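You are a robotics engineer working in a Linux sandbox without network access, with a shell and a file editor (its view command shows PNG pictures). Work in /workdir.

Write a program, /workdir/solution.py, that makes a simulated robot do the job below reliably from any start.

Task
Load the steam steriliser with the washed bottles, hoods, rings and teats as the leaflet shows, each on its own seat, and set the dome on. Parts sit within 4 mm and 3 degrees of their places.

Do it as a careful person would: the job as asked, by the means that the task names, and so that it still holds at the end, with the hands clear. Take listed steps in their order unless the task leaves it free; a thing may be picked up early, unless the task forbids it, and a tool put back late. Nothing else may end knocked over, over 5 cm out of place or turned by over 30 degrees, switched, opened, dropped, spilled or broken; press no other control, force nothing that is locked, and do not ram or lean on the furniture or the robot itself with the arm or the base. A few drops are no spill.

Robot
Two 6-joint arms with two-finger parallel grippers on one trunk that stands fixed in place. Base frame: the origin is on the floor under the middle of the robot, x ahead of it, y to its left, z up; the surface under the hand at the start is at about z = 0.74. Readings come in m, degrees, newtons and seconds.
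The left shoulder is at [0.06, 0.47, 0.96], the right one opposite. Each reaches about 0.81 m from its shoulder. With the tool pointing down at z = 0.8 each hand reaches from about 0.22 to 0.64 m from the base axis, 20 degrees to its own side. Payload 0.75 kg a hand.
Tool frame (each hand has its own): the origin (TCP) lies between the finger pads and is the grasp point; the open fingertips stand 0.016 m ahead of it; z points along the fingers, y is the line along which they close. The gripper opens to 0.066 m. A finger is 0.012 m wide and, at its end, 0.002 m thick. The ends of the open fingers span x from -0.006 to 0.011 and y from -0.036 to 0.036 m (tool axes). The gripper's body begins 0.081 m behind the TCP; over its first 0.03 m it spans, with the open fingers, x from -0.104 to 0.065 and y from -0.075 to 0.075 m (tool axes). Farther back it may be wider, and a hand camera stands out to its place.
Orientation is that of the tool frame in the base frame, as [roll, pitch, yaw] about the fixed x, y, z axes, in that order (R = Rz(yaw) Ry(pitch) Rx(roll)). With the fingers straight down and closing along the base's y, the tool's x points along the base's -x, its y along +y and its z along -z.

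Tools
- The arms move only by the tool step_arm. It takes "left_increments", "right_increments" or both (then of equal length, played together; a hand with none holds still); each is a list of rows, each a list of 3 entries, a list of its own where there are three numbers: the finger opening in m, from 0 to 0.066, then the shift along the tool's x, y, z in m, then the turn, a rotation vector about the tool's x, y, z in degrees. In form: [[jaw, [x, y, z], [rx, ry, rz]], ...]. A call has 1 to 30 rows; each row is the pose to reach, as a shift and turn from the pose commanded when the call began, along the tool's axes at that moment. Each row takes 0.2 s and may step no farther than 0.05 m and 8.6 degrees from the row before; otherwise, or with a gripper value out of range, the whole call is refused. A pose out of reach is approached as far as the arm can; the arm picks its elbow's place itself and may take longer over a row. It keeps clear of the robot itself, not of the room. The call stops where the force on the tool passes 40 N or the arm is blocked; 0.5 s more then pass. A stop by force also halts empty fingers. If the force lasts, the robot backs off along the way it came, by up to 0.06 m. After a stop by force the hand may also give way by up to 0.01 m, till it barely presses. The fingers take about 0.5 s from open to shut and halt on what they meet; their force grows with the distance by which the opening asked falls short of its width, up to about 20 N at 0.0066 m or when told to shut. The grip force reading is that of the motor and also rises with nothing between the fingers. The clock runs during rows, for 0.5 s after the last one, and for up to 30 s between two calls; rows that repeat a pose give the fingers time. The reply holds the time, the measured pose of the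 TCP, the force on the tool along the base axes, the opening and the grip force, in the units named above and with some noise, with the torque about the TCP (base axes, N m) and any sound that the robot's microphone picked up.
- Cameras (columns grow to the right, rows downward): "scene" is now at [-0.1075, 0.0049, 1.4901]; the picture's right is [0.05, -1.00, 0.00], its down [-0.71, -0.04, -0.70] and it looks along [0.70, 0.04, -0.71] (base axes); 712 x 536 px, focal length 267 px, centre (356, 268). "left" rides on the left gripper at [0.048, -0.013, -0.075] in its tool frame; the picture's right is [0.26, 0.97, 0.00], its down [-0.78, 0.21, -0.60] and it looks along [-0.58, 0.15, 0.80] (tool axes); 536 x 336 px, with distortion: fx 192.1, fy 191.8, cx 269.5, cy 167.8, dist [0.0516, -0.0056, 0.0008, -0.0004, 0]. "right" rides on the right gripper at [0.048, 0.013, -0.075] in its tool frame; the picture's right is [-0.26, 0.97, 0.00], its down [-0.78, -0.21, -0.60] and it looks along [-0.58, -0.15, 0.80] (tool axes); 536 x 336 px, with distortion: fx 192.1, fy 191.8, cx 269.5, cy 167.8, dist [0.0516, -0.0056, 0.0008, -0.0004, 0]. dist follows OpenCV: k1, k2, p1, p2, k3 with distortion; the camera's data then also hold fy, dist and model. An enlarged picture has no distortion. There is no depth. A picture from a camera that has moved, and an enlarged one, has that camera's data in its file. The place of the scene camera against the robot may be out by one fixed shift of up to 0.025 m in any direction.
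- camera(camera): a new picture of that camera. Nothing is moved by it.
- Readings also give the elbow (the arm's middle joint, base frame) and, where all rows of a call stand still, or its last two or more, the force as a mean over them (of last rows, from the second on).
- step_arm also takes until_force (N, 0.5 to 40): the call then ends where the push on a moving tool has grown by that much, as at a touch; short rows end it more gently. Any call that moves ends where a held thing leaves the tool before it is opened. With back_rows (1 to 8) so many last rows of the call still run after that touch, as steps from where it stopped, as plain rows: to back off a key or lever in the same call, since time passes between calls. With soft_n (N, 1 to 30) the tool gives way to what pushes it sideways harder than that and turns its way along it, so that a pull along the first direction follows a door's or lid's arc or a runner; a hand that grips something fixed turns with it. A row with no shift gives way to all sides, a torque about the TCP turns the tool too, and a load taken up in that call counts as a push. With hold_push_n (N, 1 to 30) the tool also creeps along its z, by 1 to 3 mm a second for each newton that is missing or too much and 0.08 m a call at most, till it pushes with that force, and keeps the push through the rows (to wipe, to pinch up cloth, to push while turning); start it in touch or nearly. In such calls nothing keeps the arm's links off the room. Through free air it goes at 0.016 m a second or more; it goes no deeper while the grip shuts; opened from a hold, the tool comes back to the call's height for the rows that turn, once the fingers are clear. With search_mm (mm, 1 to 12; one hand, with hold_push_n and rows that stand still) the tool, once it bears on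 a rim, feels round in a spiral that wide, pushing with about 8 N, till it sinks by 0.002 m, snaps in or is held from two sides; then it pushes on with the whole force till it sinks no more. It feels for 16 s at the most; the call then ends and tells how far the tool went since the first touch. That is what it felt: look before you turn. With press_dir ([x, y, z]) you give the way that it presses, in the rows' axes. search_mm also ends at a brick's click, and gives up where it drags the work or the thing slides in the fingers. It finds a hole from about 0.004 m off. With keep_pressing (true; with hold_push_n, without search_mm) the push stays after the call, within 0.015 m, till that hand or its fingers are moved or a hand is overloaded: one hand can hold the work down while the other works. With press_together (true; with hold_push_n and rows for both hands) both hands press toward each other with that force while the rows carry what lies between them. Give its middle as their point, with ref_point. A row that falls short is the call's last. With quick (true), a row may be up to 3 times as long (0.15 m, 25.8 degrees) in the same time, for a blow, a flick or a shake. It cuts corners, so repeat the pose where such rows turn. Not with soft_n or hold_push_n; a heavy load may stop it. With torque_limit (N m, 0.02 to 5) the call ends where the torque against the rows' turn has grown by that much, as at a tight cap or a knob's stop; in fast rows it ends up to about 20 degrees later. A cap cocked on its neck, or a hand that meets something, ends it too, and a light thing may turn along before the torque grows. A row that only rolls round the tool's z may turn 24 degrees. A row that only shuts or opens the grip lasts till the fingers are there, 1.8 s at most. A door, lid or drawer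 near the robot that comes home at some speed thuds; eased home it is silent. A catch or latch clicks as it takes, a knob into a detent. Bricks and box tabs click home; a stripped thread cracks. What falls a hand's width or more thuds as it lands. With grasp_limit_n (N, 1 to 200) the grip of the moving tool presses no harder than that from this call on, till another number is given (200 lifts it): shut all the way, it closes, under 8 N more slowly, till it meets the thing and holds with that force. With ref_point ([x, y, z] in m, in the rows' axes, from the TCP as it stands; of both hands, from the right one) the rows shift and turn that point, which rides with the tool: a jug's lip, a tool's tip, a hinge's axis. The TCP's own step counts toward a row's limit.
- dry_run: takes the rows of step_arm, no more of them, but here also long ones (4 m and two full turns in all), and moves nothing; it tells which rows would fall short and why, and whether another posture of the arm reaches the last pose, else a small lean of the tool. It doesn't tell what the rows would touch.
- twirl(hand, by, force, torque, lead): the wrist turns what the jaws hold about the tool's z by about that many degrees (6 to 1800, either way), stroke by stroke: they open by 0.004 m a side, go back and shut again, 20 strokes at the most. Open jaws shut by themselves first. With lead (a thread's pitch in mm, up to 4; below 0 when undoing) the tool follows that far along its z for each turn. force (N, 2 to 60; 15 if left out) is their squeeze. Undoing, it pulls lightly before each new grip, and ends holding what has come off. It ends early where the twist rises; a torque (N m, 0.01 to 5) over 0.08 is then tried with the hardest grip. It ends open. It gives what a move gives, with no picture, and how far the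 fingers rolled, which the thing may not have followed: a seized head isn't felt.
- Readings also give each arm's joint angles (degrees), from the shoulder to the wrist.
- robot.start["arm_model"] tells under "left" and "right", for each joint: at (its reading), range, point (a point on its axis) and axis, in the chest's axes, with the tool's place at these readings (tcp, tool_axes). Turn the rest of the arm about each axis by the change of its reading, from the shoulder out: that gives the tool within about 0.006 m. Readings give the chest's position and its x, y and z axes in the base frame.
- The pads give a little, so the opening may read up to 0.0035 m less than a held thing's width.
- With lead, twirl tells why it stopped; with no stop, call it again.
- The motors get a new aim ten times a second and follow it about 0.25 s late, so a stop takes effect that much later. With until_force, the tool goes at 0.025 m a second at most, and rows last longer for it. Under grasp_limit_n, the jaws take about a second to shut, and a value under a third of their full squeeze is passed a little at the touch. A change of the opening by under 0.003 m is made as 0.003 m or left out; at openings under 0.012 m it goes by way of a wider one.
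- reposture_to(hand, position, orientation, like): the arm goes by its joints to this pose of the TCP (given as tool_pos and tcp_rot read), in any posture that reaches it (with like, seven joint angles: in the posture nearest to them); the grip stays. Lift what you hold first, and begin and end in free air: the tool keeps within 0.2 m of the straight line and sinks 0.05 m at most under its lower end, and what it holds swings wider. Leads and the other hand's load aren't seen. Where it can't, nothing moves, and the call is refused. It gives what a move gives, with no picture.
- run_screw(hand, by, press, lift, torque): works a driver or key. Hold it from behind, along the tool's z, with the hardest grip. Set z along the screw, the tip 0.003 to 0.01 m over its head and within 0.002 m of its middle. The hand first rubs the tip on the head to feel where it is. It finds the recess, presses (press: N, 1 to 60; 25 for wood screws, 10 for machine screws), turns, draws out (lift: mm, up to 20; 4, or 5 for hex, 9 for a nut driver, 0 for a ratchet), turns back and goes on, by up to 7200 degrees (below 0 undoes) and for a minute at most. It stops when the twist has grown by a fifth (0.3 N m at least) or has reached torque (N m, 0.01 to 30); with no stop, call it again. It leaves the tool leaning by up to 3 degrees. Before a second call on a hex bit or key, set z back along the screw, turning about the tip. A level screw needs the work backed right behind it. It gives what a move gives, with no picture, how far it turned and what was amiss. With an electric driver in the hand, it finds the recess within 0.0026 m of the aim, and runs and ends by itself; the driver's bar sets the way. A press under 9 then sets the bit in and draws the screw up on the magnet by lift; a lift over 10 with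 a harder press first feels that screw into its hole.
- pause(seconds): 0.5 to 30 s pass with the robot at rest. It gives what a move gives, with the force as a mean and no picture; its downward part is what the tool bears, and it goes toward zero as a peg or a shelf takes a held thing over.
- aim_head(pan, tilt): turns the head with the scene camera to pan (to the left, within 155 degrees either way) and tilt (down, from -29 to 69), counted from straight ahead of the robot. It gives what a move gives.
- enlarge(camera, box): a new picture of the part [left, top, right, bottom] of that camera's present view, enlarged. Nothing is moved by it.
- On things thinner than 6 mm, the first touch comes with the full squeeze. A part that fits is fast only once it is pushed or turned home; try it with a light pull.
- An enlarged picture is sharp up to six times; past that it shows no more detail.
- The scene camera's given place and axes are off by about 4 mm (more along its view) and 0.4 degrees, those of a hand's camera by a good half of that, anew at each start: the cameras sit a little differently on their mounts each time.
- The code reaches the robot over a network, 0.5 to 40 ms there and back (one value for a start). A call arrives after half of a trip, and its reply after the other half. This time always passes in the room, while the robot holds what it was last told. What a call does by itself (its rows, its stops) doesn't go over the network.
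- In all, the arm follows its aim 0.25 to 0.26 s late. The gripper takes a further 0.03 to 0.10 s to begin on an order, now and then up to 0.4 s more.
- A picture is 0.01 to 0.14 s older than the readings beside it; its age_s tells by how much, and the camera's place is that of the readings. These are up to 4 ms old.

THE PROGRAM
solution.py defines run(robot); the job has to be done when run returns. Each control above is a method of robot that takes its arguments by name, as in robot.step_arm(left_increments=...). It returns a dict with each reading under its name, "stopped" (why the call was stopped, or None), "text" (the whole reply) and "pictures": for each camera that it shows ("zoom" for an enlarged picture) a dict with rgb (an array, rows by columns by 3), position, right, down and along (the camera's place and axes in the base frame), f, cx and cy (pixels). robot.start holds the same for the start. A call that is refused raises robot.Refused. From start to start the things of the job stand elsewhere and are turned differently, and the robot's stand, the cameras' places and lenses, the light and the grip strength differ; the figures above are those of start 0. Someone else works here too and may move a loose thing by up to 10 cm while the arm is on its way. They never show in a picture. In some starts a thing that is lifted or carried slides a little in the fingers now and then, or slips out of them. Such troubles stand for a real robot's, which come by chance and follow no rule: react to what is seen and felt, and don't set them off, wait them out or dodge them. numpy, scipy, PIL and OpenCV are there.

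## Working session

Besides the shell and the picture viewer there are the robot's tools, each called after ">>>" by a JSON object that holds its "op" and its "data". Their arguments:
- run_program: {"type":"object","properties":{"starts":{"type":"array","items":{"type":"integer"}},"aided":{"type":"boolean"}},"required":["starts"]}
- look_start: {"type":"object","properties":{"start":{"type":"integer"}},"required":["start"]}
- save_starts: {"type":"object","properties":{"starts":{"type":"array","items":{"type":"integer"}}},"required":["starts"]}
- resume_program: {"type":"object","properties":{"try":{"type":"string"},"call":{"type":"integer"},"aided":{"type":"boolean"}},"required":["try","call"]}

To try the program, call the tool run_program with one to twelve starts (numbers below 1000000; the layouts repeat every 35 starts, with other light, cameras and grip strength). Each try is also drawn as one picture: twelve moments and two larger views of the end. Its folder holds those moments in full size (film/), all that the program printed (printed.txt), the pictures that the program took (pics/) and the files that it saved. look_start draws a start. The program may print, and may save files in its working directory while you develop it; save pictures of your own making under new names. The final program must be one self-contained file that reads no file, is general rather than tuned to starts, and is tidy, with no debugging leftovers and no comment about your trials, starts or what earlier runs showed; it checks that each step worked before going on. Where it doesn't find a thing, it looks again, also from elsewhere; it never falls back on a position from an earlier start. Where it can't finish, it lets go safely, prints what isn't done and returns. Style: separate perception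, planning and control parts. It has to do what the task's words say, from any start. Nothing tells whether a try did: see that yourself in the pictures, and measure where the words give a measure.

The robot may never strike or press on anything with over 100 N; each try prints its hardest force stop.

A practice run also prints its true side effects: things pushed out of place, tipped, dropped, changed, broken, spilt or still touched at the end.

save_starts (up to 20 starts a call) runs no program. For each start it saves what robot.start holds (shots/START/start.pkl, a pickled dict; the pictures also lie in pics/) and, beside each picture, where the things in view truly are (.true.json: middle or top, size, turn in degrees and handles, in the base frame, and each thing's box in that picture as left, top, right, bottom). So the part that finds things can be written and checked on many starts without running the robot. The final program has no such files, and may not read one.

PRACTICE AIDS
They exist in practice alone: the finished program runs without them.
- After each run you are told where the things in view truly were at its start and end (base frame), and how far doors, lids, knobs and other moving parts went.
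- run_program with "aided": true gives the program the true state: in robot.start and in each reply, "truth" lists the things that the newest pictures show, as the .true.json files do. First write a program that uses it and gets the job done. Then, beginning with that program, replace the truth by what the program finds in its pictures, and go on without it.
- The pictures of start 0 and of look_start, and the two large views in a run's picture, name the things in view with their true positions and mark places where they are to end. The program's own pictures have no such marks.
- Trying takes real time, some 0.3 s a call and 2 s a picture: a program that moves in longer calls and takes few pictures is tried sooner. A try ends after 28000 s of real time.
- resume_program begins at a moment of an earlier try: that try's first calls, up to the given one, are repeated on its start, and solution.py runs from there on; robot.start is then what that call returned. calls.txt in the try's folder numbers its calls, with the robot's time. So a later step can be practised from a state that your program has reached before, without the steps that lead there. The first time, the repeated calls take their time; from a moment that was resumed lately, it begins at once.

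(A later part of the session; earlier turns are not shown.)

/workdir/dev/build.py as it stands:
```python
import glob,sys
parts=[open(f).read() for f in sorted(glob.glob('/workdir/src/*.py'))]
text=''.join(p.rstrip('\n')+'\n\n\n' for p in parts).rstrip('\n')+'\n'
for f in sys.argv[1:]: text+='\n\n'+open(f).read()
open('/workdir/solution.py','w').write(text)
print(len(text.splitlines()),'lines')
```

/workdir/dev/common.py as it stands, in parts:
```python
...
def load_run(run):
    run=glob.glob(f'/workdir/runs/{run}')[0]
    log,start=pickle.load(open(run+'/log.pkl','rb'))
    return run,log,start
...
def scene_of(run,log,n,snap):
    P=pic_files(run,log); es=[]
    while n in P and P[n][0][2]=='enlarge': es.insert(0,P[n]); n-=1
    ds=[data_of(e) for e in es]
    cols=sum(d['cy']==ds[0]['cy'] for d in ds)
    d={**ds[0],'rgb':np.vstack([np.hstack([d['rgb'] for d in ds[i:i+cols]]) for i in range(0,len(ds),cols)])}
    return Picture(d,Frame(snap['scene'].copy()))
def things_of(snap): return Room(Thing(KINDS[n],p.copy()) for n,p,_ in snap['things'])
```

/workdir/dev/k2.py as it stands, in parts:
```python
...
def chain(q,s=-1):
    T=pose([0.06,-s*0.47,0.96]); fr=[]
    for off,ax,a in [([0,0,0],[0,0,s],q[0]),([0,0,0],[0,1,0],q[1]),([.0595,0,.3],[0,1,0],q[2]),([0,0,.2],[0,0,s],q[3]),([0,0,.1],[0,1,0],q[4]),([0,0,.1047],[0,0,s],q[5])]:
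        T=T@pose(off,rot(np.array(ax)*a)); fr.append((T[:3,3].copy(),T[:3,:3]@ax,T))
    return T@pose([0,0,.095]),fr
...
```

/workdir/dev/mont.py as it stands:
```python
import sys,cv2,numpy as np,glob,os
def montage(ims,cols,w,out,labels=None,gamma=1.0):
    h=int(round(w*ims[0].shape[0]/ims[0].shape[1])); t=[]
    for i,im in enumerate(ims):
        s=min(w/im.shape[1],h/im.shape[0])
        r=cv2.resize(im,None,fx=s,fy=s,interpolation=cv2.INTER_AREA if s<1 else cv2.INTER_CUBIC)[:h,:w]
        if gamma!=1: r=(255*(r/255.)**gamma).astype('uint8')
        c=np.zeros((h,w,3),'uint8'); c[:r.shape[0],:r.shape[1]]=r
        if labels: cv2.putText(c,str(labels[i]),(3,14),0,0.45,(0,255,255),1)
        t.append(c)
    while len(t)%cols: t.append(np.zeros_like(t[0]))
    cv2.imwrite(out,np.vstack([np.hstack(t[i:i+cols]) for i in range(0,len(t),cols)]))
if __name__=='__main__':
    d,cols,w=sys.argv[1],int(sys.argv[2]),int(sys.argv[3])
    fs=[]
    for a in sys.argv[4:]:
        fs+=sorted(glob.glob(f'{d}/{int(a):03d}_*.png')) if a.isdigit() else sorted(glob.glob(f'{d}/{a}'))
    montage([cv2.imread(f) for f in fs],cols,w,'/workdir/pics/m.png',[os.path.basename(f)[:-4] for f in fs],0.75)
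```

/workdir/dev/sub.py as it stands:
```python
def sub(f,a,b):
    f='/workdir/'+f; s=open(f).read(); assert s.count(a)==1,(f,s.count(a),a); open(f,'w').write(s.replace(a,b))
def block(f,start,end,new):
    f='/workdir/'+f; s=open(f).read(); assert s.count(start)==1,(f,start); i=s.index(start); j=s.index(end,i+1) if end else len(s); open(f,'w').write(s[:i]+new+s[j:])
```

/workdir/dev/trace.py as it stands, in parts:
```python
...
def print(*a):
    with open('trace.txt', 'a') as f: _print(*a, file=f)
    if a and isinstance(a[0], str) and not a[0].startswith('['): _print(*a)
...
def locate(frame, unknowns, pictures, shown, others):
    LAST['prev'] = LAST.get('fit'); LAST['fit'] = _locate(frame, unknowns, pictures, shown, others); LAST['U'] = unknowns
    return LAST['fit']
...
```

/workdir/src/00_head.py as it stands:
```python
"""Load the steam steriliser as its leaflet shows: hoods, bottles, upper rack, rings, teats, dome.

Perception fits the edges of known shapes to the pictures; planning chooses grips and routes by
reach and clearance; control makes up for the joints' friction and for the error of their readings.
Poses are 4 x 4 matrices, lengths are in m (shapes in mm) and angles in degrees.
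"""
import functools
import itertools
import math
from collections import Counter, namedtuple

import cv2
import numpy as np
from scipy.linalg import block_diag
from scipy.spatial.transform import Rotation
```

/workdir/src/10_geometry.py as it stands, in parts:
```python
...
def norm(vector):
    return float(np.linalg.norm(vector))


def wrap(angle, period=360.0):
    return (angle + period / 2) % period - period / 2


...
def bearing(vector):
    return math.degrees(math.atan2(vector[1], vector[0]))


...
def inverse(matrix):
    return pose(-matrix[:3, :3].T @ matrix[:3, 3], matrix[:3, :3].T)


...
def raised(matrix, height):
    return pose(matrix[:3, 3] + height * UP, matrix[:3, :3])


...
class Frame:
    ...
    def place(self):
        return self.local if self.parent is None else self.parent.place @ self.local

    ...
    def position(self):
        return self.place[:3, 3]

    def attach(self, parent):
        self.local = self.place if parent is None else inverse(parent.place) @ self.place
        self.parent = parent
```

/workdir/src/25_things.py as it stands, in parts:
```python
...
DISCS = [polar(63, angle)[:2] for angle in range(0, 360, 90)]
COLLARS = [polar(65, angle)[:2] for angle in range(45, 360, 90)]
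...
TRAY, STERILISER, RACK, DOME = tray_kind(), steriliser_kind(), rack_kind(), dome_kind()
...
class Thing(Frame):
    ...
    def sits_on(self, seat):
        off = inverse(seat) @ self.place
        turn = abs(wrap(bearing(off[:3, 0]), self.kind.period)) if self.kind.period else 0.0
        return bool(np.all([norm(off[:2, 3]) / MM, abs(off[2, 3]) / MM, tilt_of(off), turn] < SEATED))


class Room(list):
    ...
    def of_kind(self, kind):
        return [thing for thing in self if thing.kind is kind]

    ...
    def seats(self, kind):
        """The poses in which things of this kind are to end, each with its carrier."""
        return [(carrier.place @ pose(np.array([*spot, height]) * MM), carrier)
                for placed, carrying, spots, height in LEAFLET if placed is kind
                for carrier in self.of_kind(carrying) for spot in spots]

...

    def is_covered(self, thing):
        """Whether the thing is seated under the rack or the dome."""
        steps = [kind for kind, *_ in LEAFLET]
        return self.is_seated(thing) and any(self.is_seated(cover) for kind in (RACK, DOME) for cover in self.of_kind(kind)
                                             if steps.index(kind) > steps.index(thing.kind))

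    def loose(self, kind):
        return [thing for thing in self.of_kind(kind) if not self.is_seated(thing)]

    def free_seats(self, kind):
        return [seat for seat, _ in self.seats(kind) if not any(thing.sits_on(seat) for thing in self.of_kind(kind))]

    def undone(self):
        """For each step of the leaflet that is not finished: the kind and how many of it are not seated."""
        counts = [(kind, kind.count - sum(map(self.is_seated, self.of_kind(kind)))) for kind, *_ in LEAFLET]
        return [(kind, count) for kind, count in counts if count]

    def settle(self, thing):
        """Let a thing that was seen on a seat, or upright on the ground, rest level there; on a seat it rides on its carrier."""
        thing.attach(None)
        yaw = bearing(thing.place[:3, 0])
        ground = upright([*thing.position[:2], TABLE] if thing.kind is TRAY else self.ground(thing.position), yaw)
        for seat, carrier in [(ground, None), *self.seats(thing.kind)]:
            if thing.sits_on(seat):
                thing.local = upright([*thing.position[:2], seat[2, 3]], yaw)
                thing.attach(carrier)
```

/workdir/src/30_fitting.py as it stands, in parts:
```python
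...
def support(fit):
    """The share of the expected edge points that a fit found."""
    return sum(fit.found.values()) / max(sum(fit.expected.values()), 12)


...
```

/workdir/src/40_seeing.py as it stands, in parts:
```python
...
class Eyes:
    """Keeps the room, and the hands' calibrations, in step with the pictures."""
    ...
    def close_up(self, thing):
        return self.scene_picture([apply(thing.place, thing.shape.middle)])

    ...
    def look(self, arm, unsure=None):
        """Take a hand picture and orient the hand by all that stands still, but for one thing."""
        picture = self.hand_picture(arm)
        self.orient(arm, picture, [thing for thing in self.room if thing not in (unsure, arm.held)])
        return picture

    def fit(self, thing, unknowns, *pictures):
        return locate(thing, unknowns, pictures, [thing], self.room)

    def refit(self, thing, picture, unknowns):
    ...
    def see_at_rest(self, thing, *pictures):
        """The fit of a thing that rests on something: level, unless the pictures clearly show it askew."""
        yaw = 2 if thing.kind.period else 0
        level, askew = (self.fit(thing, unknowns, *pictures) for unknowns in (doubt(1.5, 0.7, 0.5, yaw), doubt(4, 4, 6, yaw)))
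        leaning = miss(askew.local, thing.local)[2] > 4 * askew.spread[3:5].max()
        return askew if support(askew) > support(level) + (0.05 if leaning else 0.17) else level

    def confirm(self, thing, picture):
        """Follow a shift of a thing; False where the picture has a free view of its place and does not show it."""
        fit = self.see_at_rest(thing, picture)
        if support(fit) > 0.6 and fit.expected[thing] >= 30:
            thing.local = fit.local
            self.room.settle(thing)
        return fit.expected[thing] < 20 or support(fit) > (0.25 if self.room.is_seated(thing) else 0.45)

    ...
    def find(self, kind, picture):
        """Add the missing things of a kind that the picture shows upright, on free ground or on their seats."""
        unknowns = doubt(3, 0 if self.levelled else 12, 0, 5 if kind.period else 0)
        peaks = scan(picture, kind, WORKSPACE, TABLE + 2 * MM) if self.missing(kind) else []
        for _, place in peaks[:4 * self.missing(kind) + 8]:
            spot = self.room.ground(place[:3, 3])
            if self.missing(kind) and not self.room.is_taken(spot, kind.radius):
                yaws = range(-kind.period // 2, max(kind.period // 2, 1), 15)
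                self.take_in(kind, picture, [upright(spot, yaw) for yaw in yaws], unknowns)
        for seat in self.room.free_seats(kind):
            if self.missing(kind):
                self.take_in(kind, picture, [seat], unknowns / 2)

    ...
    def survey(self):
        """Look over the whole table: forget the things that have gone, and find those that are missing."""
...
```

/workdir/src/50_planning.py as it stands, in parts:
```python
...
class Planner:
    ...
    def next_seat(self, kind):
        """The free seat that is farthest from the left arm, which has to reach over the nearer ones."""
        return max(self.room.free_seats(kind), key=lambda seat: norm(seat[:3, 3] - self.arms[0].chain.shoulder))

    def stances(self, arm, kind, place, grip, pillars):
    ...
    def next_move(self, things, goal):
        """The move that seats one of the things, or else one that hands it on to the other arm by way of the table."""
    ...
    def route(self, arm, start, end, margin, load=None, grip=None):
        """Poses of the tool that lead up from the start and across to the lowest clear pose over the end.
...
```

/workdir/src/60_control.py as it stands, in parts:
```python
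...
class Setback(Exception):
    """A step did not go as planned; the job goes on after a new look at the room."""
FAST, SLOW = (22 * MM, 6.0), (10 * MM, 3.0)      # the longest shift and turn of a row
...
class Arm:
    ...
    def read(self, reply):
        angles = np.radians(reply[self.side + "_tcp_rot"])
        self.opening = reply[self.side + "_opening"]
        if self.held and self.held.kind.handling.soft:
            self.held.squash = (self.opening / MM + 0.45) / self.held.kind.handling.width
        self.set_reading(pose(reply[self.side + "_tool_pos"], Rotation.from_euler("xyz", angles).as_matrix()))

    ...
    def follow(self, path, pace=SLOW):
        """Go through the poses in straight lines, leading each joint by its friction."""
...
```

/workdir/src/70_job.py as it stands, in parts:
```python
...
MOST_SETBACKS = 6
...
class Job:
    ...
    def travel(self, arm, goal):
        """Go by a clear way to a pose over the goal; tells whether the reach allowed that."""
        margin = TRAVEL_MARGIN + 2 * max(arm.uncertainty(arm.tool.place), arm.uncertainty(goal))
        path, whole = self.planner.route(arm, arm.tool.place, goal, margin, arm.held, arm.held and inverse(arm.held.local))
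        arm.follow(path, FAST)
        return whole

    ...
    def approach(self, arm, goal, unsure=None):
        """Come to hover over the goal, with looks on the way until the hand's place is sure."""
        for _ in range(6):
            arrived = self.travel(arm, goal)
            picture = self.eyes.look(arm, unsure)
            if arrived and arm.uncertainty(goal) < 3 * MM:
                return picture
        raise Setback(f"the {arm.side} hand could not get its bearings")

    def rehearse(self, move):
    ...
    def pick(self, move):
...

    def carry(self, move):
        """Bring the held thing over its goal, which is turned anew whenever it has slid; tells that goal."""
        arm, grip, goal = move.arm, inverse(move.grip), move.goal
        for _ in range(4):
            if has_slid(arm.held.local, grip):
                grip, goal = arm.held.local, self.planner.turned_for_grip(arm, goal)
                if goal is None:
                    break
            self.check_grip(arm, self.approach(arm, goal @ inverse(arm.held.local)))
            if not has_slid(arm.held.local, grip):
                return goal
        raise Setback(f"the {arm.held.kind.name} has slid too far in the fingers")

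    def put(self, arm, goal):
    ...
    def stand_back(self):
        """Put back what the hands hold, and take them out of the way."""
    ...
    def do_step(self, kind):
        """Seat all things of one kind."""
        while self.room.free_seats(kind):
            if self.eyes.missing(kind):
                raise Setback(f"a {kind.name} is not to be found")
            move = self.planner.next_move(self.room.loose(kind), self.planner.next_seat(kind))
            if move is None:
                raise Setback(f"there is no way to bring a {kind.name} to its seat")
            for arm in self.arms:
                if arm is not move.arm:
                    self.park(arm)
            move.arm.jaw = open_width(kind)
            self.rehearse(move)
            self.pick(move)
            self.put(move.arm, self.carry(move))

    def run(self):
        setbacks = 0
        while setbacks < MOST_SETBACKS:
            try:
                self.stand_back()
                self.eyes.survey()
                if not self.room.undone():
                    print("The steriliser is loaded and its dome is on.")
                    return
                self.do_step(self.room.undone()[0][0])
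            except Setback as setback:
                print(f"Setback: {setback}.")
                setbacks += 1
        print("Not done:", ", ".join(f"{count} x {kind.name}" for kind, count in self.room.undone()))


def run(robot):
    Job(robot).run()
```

```bash
cd /workdir && cat > dev/r1.py <<'E'
exec(open('/workdir/dev/common.py').read())
for r in sys.argv[1:]:
    run,log,start=load_run(r); print(r)
    for e in log:
        if e[0]=='state' and e[2] in('survey','rest'):
            T=e[3]['things']; S=[p for n,p,_ in T if n=='steriliser'][0]; R=[p for n,p,_ in T if n=='rack']
            if not R or R[0][2,3]<.85: continue
            r_=inverse(S)@R[0]
            s='%4d %-6s S %.1f %.1f yaw %.2f | rack %.1f %.1f yaw %.2f |'%(e[1],e[2],S[0,3]*1e3,S[1,3]*1e3,bearing(S[:3,0]),r_[0,3]*1e3,r_[1,3]*1e3,wrap(bearing(r_[:3,0]),90))
            for n,p,_ in T:
                if n in('ring','teat') and p[2,3]>.85:
                    q=(inverse(S)@p)[:2,3]*1e3; d=min((q-c for c in (DISCS if n=='ring' else COLLARS)),key=norm); s+=' %s(%.1f %.1f)'%(n[0],*d)
            print(s)
E
python3 dev/r1.py 017_start7 017_start4 017_start6; cat runs/017_start7/printed.txt
```

```text
017_start7
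 301 rest   S 370.8 92.6 yaw -0.31 | rack 0.2 -0.1 yaw 0.01 |
 309 survey S 370.7 92.6 yaw -0.31 | rack -0.2 0.1 yaw -0.00 |
 334 rest   S 370.7 92.6 yaw -0.31 | rack -0.2 0.1 yaw -0.00 | r(0.6 0.0)
 364 rest   S 370.7 92.6 yaw -0.31 | rack -0.2 0.1 yaw -0.00 | r(-0.7 -1.4) r(0.6 0.0)
 386 rest   S 370.7 92.6 yaw -0.31 | rack -0.2 0.1 yaw -0.00 | r(-0.3 1.2) r(-0.7 -1.4) r(0.6 0.0)
 409 rest   S 370.7 92.6 yaw -0.31 | rack -0.2 0.1 yaw -0.00 | r(0.5 -0.6) r(-0.3 1.2) r(-0.7 -1.4) r(0.6 0.0)
 417 survey S 370.6 92.6 yaw -0.31 | rack -0.3 -0.3 yaw -0.30 | r(0.5 -1.5) r(-0.7 -1.3) r(-0.5 -2.3) r(0.0 0.0)
 452 rest   S 370.6 92.6 yaw -0.31 | rack -0.3 -0.3 yaw -0.30 | r(0.5 -1.5) r(-0.7 -1.3) r(-0.5 -2.3) r(0.0 0.0) t(-1.6 -1.1)
 478 rest   S 370.6 92.6 yaw -0.31 | rack -0.3 -0.3 yaw -0.30 | r(0.5 -1.5) r(-0.7 -1.3) r(-0.5 -2.3) r(0.0 0.0) t(-1.6 -1.1) t(-1.9 -0.1)
 506 rest   S 370.6 92.6 yaw -0.31 | rack -0.3 -0.3 yaw -0.30 | r(0.5 -1.5) r(-0.7 -1.3) r(-0.5 -2.3) r(0.0 0.0) t(-1.6 -1.1) t(-1.9 -0.1) t(0.9 -1.2)
 531 rest   S 370.6 92.6 yaw -0.31 | rack -0.3 -0.3 yaw -0.30 | r(0.5 -1.5) r(-0.7 -1.3) r(-0.5 -2.3) r(0.0 0.0) t(-1.6 -1.1) t(0.3 0.3) t(-1.9 -0.1) t(0.9 -1.2)
 539 survey S 370.6 92.6 yaw -0.31 | rack -0.3 -0.3 yaw -0.30 | r(1.9 -1.8) r(-0.6 0.1) r(-0.3 -4.0) r(-1.1 -0.0) t(-2.1 -2.3) t(1.1 -0.1) t(-1.6 0.0) t(1.0 -1.0)
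 559 rest   S 370.6 92.6 yaw -0.31 | rack -0.3 -0.3 yaw -0.30 | r(1.9 -1.8) r(-0.6 0.1) r(-0.6 1.1) r(-1.1 -0.0) t(-2.1 -2.3) t(1.1 -0.1) t(-1.6 0.0) t(1.0 -1.0)
 567 survey S 370.6 92.6 yaw -0.30 | rack -0.3 -0.3 yaw -0.30 | r(0.6 -1.7) r(-0.6 -1.7) r(-0.5 0.8) r(-0.1 -0.2) t(-1.5 -1.4) t(-0.1 -1.3) t(-0.8 -1.4) t(-0.2 0.1)
 590 survey S 370.6 92.6 yaw -0.30 | rack -0.3 -0.3 yaw -0.30 | r(0.4 -1.8) r(-0.7 -1.7) r(-0.5 0.9) r(0.1 -0.2) t(-1.4 -1.3) t(-0.3 -1.3) t(-0.7 -1.4) t(-0.4 0.1)
 609 survey S 370.6 92.6 yaw -0.30 | rack -0.3 -0.6 yaw -1.81 | r(0.6 -1.7) r(-0.7 -1.7) r(-0.6 0.8) r(-0.2 -0.2) t(-1.7 -1.4) t(-0.1 -1.3) t(-0.9 -1.4) t(-0.2 0.1)
 634 rest   S 370.6 92.6 yaw -0.30 | rack -0.3 -0.6 yaw -1.81 | r(0.6 -1.7) r(-0.7 -1.7) r(-1.3 -2.7) r(-0.2 -0.2) t(-1.7 -1.4) t(-0.1 -1.3) t(-0.9 -1.4) t(-0.2 0.1)
 642 survey S 370.6 92.6 yaw -0.30 | rack -0.3 -0.6 yaw -1.81 | r(1.2 -1.9) r(-0.7 -0.8) r(-1.5 -2.9) r(-0.7 -0.2) t(-1.9 -1.9) t(0.3 -0.7) t(-1.3 -0.7) t(0.1 -0.6)
 661 survey S 370.6 92.6 yaw -0.30 | rack -0.3 -0.6 yaw -1.81 | r(1.2 -1.8) r(-0.7 -0.8) r(-1.5 -2.9) r(-0.8 -0.2) t(-2.0 -1.9) t(0.3 -0.7) t(-1.3 -0.7) t(0.2 -0.6)
 723 rest   S 370.6 92.6 yaw -0.30 | rack -0.3 -0.6 yaw -1.81 | r(1.2 -1.8) r(-0.7 -0.8) r(-1.5 -2.9) r(-0.8 -0.2) t(-2.0 -1.9) t(0.3 -0.7) t(-1.3 -0.7) t(0.2 -0.6)
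 732 survey S 370.9 92.8 yaw -0.30 | rack -0.3 -0.6 yaw -1.81 | r(1.2 -1.8) r(-0.7 -0.8) r(-1.5 -2.9) r(-0.8 -0.2) t(-2.0 -1.9) t(0.3 -0.7) t(-1.3 -0.7) t(0.2 -0.6)
017_start4
 272 rest   S 471.3 62.2 yaw 0.82 | rack -0.3 1.3 yaw 0.31 |
 281 survey S 471.1 62.0 yaw 0.82 | rack 0.3 -0.6 yaw 0.82 |
 305 rest   S 471.1 62.0 yaw 0.82 | rack 0.3 -0.6 yaw 0.82 | r(1.7 -0.1)
 333 rest   S 471.1 62.0 yaw 0.82 | rack 0.3 -0.6 yaw 0.82 | r(1.7 -0.1) r(0.7 0.3)
 356 rest   S 471.1 62.0 yaw 0.82 | rack 0.3 -0.6 yaw 0.82 | r(0.2 -1.7) r(1.7 -0.1) r(0.7 0.3)
 379 rest   S 471.1 62.0 yaw 0.82 | rack 0.3 -0.6 yaw 0.82 | r(0.2 -2.0) r(0.2 -1.7) r(1.7 -0.1) r(0.7 0.3)
 387 survey S 471.0 62.0 yaw 0.82 | rack -0.2 -0.1 yaw -0.10 | r(0.3 -1.4) r(-0.4 -0.5) r(-0.1 0.1) r(0.1 0.7)
 418 rest   S 471.0 62.0 yaw 0.82 | rack -0.2 -0.1 yaw -0.10 | r(0.3 -1.4) r(-0.4 -0.5) r(-0.1 0.1) r(0.1 0.7) t(-0.3 -0.9)
 456 rest   S 471.0 62.0 yaw 0.82 | rack -0.2 -0.1 yaw -0.10 | r(0.3 -1.4) r(-0.4 -0.5) r(-0.1 0.1) r(0.1 0.7) t(-0.0 0.4) t(-0.3 -0.9)
 482 rest   S 471.0 62.0 yaw 0.82 | rack -0.2 -0.1 yaw -0.10 | r(0.3 -1.4) r(-0.4 -0.5) r(-0.1 0.1) r(0.1 0.7) t(-0.2 -0.0) t(-0.0 0.4) t(-0.3 -0.9)
 508 rest   S 471.0 62.0 yaw 0.82 | rack -0.2 -0.1 yaw -0.10 | r(0.3 -1.4) r(-0.4 -0.5) r(-0.1 0.1) r(0.1 0.7) t(-0.2 -0.3) t(-0.2 -0.0) t(-0.0 0.4) t(-0.3 -0.9)
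 516 survey S 471.0 62.0 yaw 0.82 | rack -0.2 -0.1 yaw -0.10 | r(0.2 -1.1) r(-0.5 -0.2) r(-0.2 0.4) r(-0.0 1.0) t(-0.3 -0.4) t(-0.8 0.8) t(-0.4 1.0) t(-0.6 -0.9)
 586 rest   S 471.0 62.0 yaw 0.82 | rack -0.2 -0.1 yaw -0.10 | r(0.2 -1.1) r(-0.5 -0.2) r(-0.2 0.4) r(-0.0 1.0) t(-0.3 -0.4) t(-0.8 0.8) t(-0.4 1.0) t(-0.6 -0.9)
 595 survey S 471.2 62.1 yaw 0.82 | rack -0.2 -0.1 yaw -0.10 | r(0.2 -1.1) r(-0.5 -0.2) r(-0.2 0.4) r(-0.0 1.0) t(-0.3 -0.4) t(-0.8 0.8) t(-0.4 1.0) t(-0.6 -0.9)
017_start6
 269 rest   S 465.3 96.3 yaw 0.10 | rack -0.6 -0.5 yaw -0.05 |
 279 survey S 465.2 96.3 yaw 0.10 | rack -0.5 -0.4 yaw -0.13 |
 306 rest   S 465.2 96.3 yaw 0.10 | rack -0.5 -0.4 yaw -0.13 | r(-1.2 -0.4)
 331 rest   S 465.2 96.3 yaw 0.10 | rack -0.5 -0.4 yaw -0.13 | r(-0.3 -0.7) r(-1.2 -0.4)
 355 rest   S 465.2 96.3 yaw 0.10 | rack -0.5 -0.4 yaw -0.13 | r(-0.3 -0.7) r(-0.2 0.5) r(-1.2 -0.4)
 379 rest   S 465.2 96.3 yaw 0.10 | rack -0.5 -0.4 yaw -0.13 | r(-0.5 -0.3) r(-0.3 -0.7) r(-0.2 0.5) r(-1.2 -0.4)
 389 survey S 465.1 96.3 yaw 0.10 | rack 0.2 0.3 yaw -1.40 | r(0.4 0.6) r(0.1 0.1) r(1.0 0.8) r(-0.6 0.0)
 415 rest   S 465.1 96.3 yaw 0.10 | rack 0.2 0.3 yaw -1.40 | r(0.4 0.6) r(0.1 0.1) r(1.0 0.8) r(-0.6 0.0) t(-1.1 -0.0)
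 437 rest   S 465.1 96.3 yaw 0.10 | rack 0.2 0.3 yaw -1.40 | r(0.4 0.6) r(0.1 0.1) r(1.0 0.8) r(-0.6 0.0) t(-1.1 -0.0) t(1.0 -0.7)
 466 rest   S 465.1 96.3 yaw 0.10 | rack 0.2 0.3 yaw -1.40 | r(0.4 0.6) r(0.1 0.1) r(1.0 0.8) r(-0.6 0.0) t(-1.2 2.2) t(-1.1 -0.0) t(1.0 -0.7)
 493 rest   S 465.1 96.3 yaw 0.10 | rack 0.2 0.3 yaw -1.40 | r(0.4 0.6) r(0.1 0.1) r(1.0 0.8) r(-0.6 0.0) t(-1.2 2.2) t(1.6 1.9) t(-1.1 -0.0) t(1.0 -0.7)
 503 survey S 465.1 96.3 yaw 0.10 | rack 0.2 0.3 yaw -1.40 | r(0.6 0.0) r(1.0 0.1) r(0.5 0.7) r(-0.4 0.6) t(-0.7 1.9) t(1.8 1.3) t(-0.4 0.6) t(1.0 -0.3)
 528 survey S 465.1 96.3 yaw 0.10 | rack 0.2 0.3 yaw -1.40 | r(0.6 0.0) r(1.2 0.1) r(0.5 0.7) r(-0.4 0.6) t(-0.7 1.9) t(1.8 1.3) t(-0.2 0.6) t(1.1 -0.2)
 587 rest   S 465.1 96.3 yaw 0.10 | rack 0.2 0.3 yaw -1.40 | r(0.6 0.0) r(1.2 0.1) r(0.5 0.7) r(-0.4 0.6) t(-0.7 1.9) t(1.8 1.3) t(-0.2 0.6) t(1.1 -0.2)
 602 survey S 465.1 96.3 yaw 0.10 | rack 0.2 0.3 yaw -1.40 | r(0.6 0.0) r(1.3 0.1) r(0.4 0.7) r(-0.3 0.6) t(-0.7 1.9) t(1.8 1.3) t(-0.1 0.6) t(1.1 -0.2)
 655 rest   S 465.1 96.3 yaw 0.10 | rack 0.2 0.3 yaw -1.40 | r(0.6 0.0) r(1.3 0.1) r(0.4 0.7) r(-0.3 0.6) t(-0.7 1.9) t(1.8 1.3) t(-0.1 0.6) t(1.1 -0.2)
 719 rest   S 465.1 96.3 yaw 0.10 | rack 0.2 0.3 yaw -1.40 | r(0.6 0.0) r(1.3 0.1) r(0.4 0.7) r(-0.3 0.6) t(-0.7 1.9) t(1.8 1.3) t(-0.1 0.6) t(1.1 -0.2)
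 729 survey S 465.3 96.3 yaw 0.10 | rack 0.2 0.3 yaw -1.40 | r(0.6 0.0) r(1.3 0.1) r(0.4 0.7) r(-0.3 0.6) t(-0.7 1.9) t(1.8 1.3) t(-0.1 0.6) t(1.1 -0.2)
Setback: the left hand could not get its bearings.
Setback: the right hand could not get its bearings.
Setback: the right hand could not get its bearings.
Setback: the right hand could not get its bearings.
The steriliser is loaded and its dome is on.
END [732 912s] real 1190
```

```bash
cd /workdir && cp -r src old/src_ctx5 && cat > /tmp/e.py <<'E'
exec(open('/workdir/dev/sub.py').read())
J='/workdir/src/70_job.py'; S='/workdir/src/40_seeing.py'; T='/workdir/src/25_things.py'; P='/workdir/src/50_planning.py'
sub(J,'''        path, whole = self.planner.route(arm, arm.tool.place, goal, margin, arm.held, arm.held and inverse(arm.held.local))
        arm.follow(path, FAST)
''','''        for sink in (0, max(arm.tool.position[2] - goal[2, 3], 0)):
            path, whole = self.planner.route(arm, raised(arm.tool.place, -sink), goal, margin,
                                             arm.held, arm.held and inverse(arm.held.local))
            if whole:
                break
        arm.follow(path, FAST)
''')
sub(J,'''        """Come to hover over the goal, with looks on the way until the hand's place is sure."""
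        for _ in range(6):
            arrived = self.travel(arm, goal)
            picture = self.eyes.look(arm, unsure)
''','''        """Come to hover over the goal, with looks on the way until the hand's place is sure.

        A thing that may have been moved serves as a landmark only where the others are not enough.
        """
        for attempt in range(6):
            arrived = self.travel(arm, goal)
            picture = self.eyes.look(arm, unsure if attempt < 2 else None)
''')
sub(J,'''        thing.attach(None)
        thing.local = move.start
''','''        self.room.relabel(thing, move.start)
''')
sub(T,'''    def is_covered(self, thing):''','''    def relabel(self, thing, place):
        """Describe a thing by another pose in which it looks the same; what rides on it stays where it is."""
        places = {rider: rider.place for rider in self.riders(thing)}
        thing.parent, thing.local = None, place
        for rider in places:
            rider.local = inverse(place) @ places[rider]

    def is_covered(self, thing):''')
sub(S,'''        return locate(thing, unknowns, pictures, [thing], self.room)
''','''        """Fit a thing, as one body with what is seen to ride on it."""
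        riders = [rider for rider in self.room.riders(thing) if rider.kind.count > 1 and not self.room.is_covered(rider)]
        return locate(thing, unknowns, pictures, [thing, *riders], self.room)
''')
sub(T,'''        return [seat for seat, _ in self.seats(kind) if not any(thing.sits_on(seat) for thing in self.of_kind(kind))]
''','''        return [(seat, carrier) for seat, carrier in self.seats(kind)
                if not any(thing.sits_on(seat) for thing in self.of_kind(kind))]
''')
sub(S,'for seat in self.room.free_seats(kind):','for seat, _ in self.room.free_seats(kind):')
sub(P,'''        """The free seat that is farthest from the left arm, which has to reach over the nearer ones."""
        return max(self.room.free_seats(kind), key=lambda seat: norm(seat[:3, 3] - self.arms[0].chain.shoulder))
''','''        """The free seat, with its carrier, that is farthest from the left arm, which has to reach over the nearer ones."""
        return max(self.room.free_seats(kind), key=lambda seat: norm(seat[0][:3, 3] - self.arms[0].chain.shoulder))
''')
sub(J,'''            move = self.planner.next_move(self.room.loose(kind), self.planner.next_seat(kind))
''','''            seat, carrier = self.planner.next_seat(kind)
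            move = self.planner.next_move(self.room.loose(kind), seat)
''')
sub(J,'''            self.pick(move)
            self.put(move.arm, self.carry(move))
''','''            self.pick(move)
            self.put(move.arm, self.carry(self.kept_up(move, carrier)))
''')
sub(J,'''    def carry(self, move):''','''    def kept_up(self, move, carrier):
        """The move, with its goal following what a new look shows of the seat's carrier."""
        goal = inverse(carrier.place) @ move.goal
        if not self.eyes.confirm(carrier, self.eyes.close_up(carrier)):
            raise Setback(f"the {carrier.kind.name} is not where it was")
        return move._replace(goal=carrier.place @ goal)

    def carry(self, move):''')
block(J,'    def run(self):','def run(robot):','''    def left_to_do(self):
        return sum(count for _, count in self.room.undone())

    def run(self):
        """Work through the leaflet, and give up only after many setbacks with no headway between them."""
        setbacks, least_left = 0, self.left_to_do()
        while setbacks < MOST_SETBACKS:
            try:
                self.stand_back()
                self.eyes.survey()
                if not self.room.undone():
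                    print("The steriliser is loaded and its dome is on.")
                    return
                self.do_step(self.room.undone()[0][0])
            except Setback as setback:
                print(f"Setback: {setback}.")
                setbacks = 1 if self.left_to_do() < least_left else setbacks + 1
                least_left = min(least_left, self.left_to_do())
        with contextlib.suppress(Setback):
            self.stand_back()
        print("Not done:", ", ".join(f"{count} x {kind.name}" for kind, count in self.room.undone()))


''')
sub('/workdir/src/00_head.py','import functools\n','import contextlib\nimport functools\n')
E
cat dev/sub.py; python3 /tmp/e.py; tail -32 src/70_job.py; cat dev/s1.py; cat dev/p2.py
```

```text
def sub(f,a,b):
    f='/workdir/'+f; s=open(f).read(); assert s.count(a)==1,(f,s.count(a),a); open(f,'w').write(s.replace(a,b))
def block(f,start,end,new):
    f='/workdir/'+f; s=open(f).read(); assert s.count(start)==1,(f,start); i=s.index(start); j=s.index(end,i+1) if end else len(s); open(f,'w').write(s[:i]+new+s[j:])
        while self.room.free_seats(kind):
            if self.eyes.missing(kind):
                raise Setback(f"a {kind.name} is not to be found")
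            move = self.planner.next_move(self.room.loose(kind), self.planner.next_seat(kind))
            if move is None:
                raise Setback(f"there is no way to bring a {kind.name} to its seat")
            for arm in self.arms:
                if arm is not move.arm:
                    self.park(arm)
            move.arm.jaw = open_width(kind)
            self.rehearse(move)
            self.pick(move)
            self.put(move.arm, self.carry(move))

    def run(self):
        setbacks = 0
        while setbacks < MOST_SETBACKS:
            try:
                self.stand_back()
                self.eyes.survey()
                if not self.room.undone():
                    print("The steriliser is loaded and its dome is on.")
                    return
                self.do_step(self.room.undone()[0][0])
            except Setback as setback:
                print(f"Setback: {setback}.")
                setbacks += 1
        print("Not done:", ", ".join(f"{count} x {kind.name}" for kind, count in self.room.undone()))


def run(robot):
    Job(robot).run()
# offline survey on the first mosaic of runs
exec(open('/workdir/dev/common.py').read())
class R: pass
class OffEyes(Eyes):
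    def scene_picture(self, points):
        p=self.pic; p.camera=self.scene_camera; return p
for r in sys.argv[1:]:
    run,log,start=load_run(r); R.start=start
    st=[e for e in log if e[0]=='state' and e[2]=='survey']
    if not st: continue
    room=Room(); E=OffEyes(R,[],room); E.pic=scene_of(run,log,st[0][1],st[0][3])
    t=time.time(); E.survey(); print(r,len(room),'t %.1f'%(time.time()-t))
    for t in room.of_kind(TRAY):
        f=locate(t,doubt(1),[E.pic],[t],room); print('  tray',t.position,bearing(t.place[:3,0]),support(f))
        print('  parts in tray', [tuple(np.round(apply(inverse(t.place),u.position)*1000,0)) for u in room if u.kind is RING])
# offline plan on the first survey of a run
exec(open('/workdir/dev/common.py').read())
class R: pass
class OffEyes(Eyes):
    def scene_picture(self, points):
        p=self.pic; p.camera=self.scene_camera; return p
for r in sys.argv[1:]:
    run,log,start=load_run(r); R.start=start
    st=[e for e in log if e[0]=='state' and e[2]=='survey']
    room=Room(); E=OffEyes(R,[],room); E.pic=scene_of(run,log,st[0][1],st[0][3]); E.survey()
    arms=[Arm(R,s) for s in SIDES]; P=Planner(arms,room); at=dict(PARKED)
    while room.undone():
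        kind=room.undone()[0][0]; t0=time.time()
        m=P.next_move(room.loose(kind),P.next_seat(kind))
        if m is None: print('NONE',kind.name); t=room.loose(kind)[0]; t.local=P.next_seat(kind); room.settle(t); continue
        hand=hand_points(m.arm.side,open_width(kind))
        cl=[clearances(apply(p@m.grip,hand),np.zeros(len(hand)),P.pillars(m.thing)).min()*1000 for p in (m.start,m.goal)]
        print('  ',kind.name,m.arm.side,'cost %.2f tilt %.0f'%(m.cost,180-tilt_of(m.grip)),'yaws %.0f %.0f'%(bearing(m.start[:3,0]),bearing(m.goal[:3,0])),'clear',np.round(cl,1),'stretch %.3f %.3f'%tuple(m.arm.chain.stretch(p@m.grip) for p in (m.start,m.goal)),'t %.1f'%(time.time()-t0), m.start[:2,3], m.goal[:2,3])
        m.thing.local=m.goal; room.settle(m.thing)Traceback (most recent call last):
  File "/tmp/e.py", line 3, in <module>
    sub(J,'''        path, whole = self.planner.route(arm, arm.tool.place, goal, margin, arm.held, arm.held and inverse(arm.held.local))
    ~~~^^^^^^^^^^^^^^^^^^^^^^^^^^^^^^^^^^^^^^^^^^^^^^^^^^^^^^^^^^^^^^^^^^^^^^^^^^^^^^^^^^^^^^^^^^^^^^^^^^^^^^^^^^^^^^^^^^^^^^^^^^^^^^^^^
            arm.follow(path, FAST)
            ^^^^^^^^^^^^^^^^^^^^^^
    ...<5 lines>...
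            arm.follow(path, FAST)
            ^^^^^^^^^^^^^^^^^^^^^^
    ''')
    ^^^^
  File "<string>", line 2, in sub
FileNotFoundError: [Errno 2] No such file or directory: '/workdir//workdir/src/70_job.py'
```

```bash
cd /workdir && sed -i "s#'/workdir/src/#'src/#g" /tmp/e.py && python3 /tmp/e.py && sed -i 's/P.next_seat(kind))/P.next_seat(kind)[0])/; s/t.local=P.next_seat(kind);/t.local=P.next_seat(kind)[0];/' dev/p2.py && cat > dev/k1.py <<'E'
# offline: refit the rack with riders in each survey
exec(open('/workdir/dev/common.py').read())
class R: pass
for r in sys.argv[1:]:
    run,log,start=load_run(r); R.start=start; print(r)
    for e in log:
        if e[0]=='state' and e[2]=='survey':
            room=things_of(e[3]); 
            for t in room: room.settle(t)
            rack=room.of_kind(RACK)[0]; S=room.of_kind(STERILISER)[0]
            pic=scene_of(run,log,e[1],e[3]); E=Eyes(R,[],room)
            out=[]
            for c in (S,rack):
                if not room.riders(c) or room.is_covered(c): continue
                t0=time.time(); f=E.see_at_rest(c,pic); p=f.local if c.parent is None else c.parent.place@f.local; q=inverse(S.place)@p
                out.append('%s sup %.2f (%.1f %.1f yaw %.2f) t %.1f'%(c.kind.name,support(f),q[0,3]*1e3,q[1,3]*1e3,wrap(bearing(q[:3,0]),90),time.time()-t0))
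            print(e[1],*out)
E
python3 dev/k1.py 017_start7 017_start6 017_start4
```

```text
017_start7
8
45
153 steriliser sup 0.87 (-0.0 -0.0 yaw 0.00) t 0.2
273 steriliser sup 0.80 (0.3 0.0 yaw 0.02) t 0.2
309 steriliser sup 0.81 (-0.0 -0.0 yaw 0.00) t 0.1
417 steriliser sup 0.81 (-0.0 -0.0 yaw 0.00) t 0.1 rack sup 0.81 (-0.2 -0.3 yaw -0.27) t 0.2
539 steriliser sup 0.81 (-0.0 0.0 yaw 0.00) t 0.2 rack sup 0.76 (-0.1 -0.3 yaw -0.33) t 0.2
567 steriliser sup 0.82 (0.0 0.0 yaw 0.00) t 0.2 rack sup 0.76 (-0.2 -0.4 yaw -0.25) t 0.3
590 steriliser sup 0.83 (0.0 0.0 yaw 0.00) t 0.2 rack sup 0.75 (-0.2 -0.3 yaw -0.29) t 0.3
609 steriliser sup 0.83 (-0.0 0.0 yaw 0.00) t 0.2 rack sup 0.76 (-0.2 -0.6 yaw -1.72) t 0.2
642 steriliser sup 0.80 (-0.0 0.0 yaw 0.00) t 0.2 rack sup 0.76 (-0.2 -0.5 yaw -1.81) t 0.3
661 steriliser sup 0.81 (0.0 0.0 yaw 0.00) t 0.2 rack sup 0.76 (-0.2 -0.5 yaw -1.79) t 0.3
732 steriliser sup 0.74 (0.1 0.0 yaw 0.00) t 0.2
017_start6
10
121 steriliser sup 0.88 (0.0 -0.0 yaw -0.00) t 0.2
246 steriliser sup 0.81 (0.1 -0.0 yaw -0.06) t 0.3
279 steriliser sup 0.86 (-0.0 -0.0 yaw -0.00) t 0.1
389 steriliser sup 0.87 (-0.0 -0.0 yaw -0.00) t 0.1 rack sup 0.81 (0.3 0.3 yaw -1.37) t 0.2
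503 steriliser sup 0.87 (-0.0 -0.0 yaw -0.00) t 0.2 rack sup 0.76 (0.5 0.3 yaw -1.37) t 0.3
528 steriliser sup 0.86 (-0.0 0.0 yaw -0.00) t 0.2 rack sup 0.77 (0.5 0.3 yaw -1.39) t 0.3
602 steriliser sup 0.87 (-0.0 -0.0 yaw -0.00) t 0.2 rack sup 0.77 (0.5 0.3 yaw -1.39) t 0.3
729 steriliser sup 0.74 (0.1 0.0 yaw 0.00) t 0.2
017_start4
8
112 steriliser sup 0.88 (0.0 -0.0 yaw 0.01) t 0.2
222 steriliser sup 0.82 (0.1 0.0 yaw -0.08) t 0.3
281 steriliser sup 0.88 (-0.1 0.0 yaw -0.00) t 0.1
387 steriliser sup 0.89 (0.0 -0.0 yaw -0.00) t 0.1 rack sup 0.81 (-0.2 -0.1 yaw -0.09) t 0.2
516 steriliser sup 0.88 (-0.0 -0.0 yaw -0.00) t 0.2 rack sup 0.76 (-0.1 -0.1 yaw -0.09) t 0.3
595 steriliser sup 0.74 (0.1 0.0 yaw -0.00) t 0.2
```

```bash
cd /workdir && python3 dev/build.py dev/hooks.py dev/trace.py && python3 dev/p2.py 017_start7 | tail -8
```

```text
1739 lines
   ring left cost 3.55 tilt 0 yaws -30 -50 clear [6. 6.] stretch 0.333 0.559 t 1.0 [0.3342 0.2882] [0.4337 0.0927]
   ring left cost 3.73 tilt 0 yaws -40 -130 clear [6. 6.] stretch 0.279 0.481 t 0.7 [0.3341 0.4371] [0.3077 0.0925]
   ring left cost 3.65 tilt 0 yaws 20 40 clear [6. 6.] stretch 0.281 0.472 t 0.3 [0.3341 0.5116] [0.3707 0.1556]
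   teat left cost 2.21 tilt 10 yaws -100 -130 clear [11.2  8. ] stretch 0.259 0.574 t 1.4 [0.2662 0.2883] [0.4168 0.0467]
   teat left cost 1.36 tilt 0 yaws -40 -40 clear [12.   8.6] stretch 0.236 0.531 t 1.2 [0.2659 0.3627] [0.3248 0.0466]
   teat left cost 1.75 tilt 10 yaws -90 -40 clear [11.2  8. ] stretch 0.206 0.484 t 0.7 [0.2658 0.4372] [0.4167 0.1386]
   teat left cost 2.09 tilt 10 yaws -80 -130 clear [11.2  8. ] stretch 0.213 0.452 t 0.4 [0.2656 0.5116] [0.3247 0.1385]
   dome right cost 0.88 tilt 50 yaws 50 60 clear [30.  24.8] stretch 0.340 0.506 t 0.2 [ 0.481  -0.2721] [0.3707 0.0926]
```

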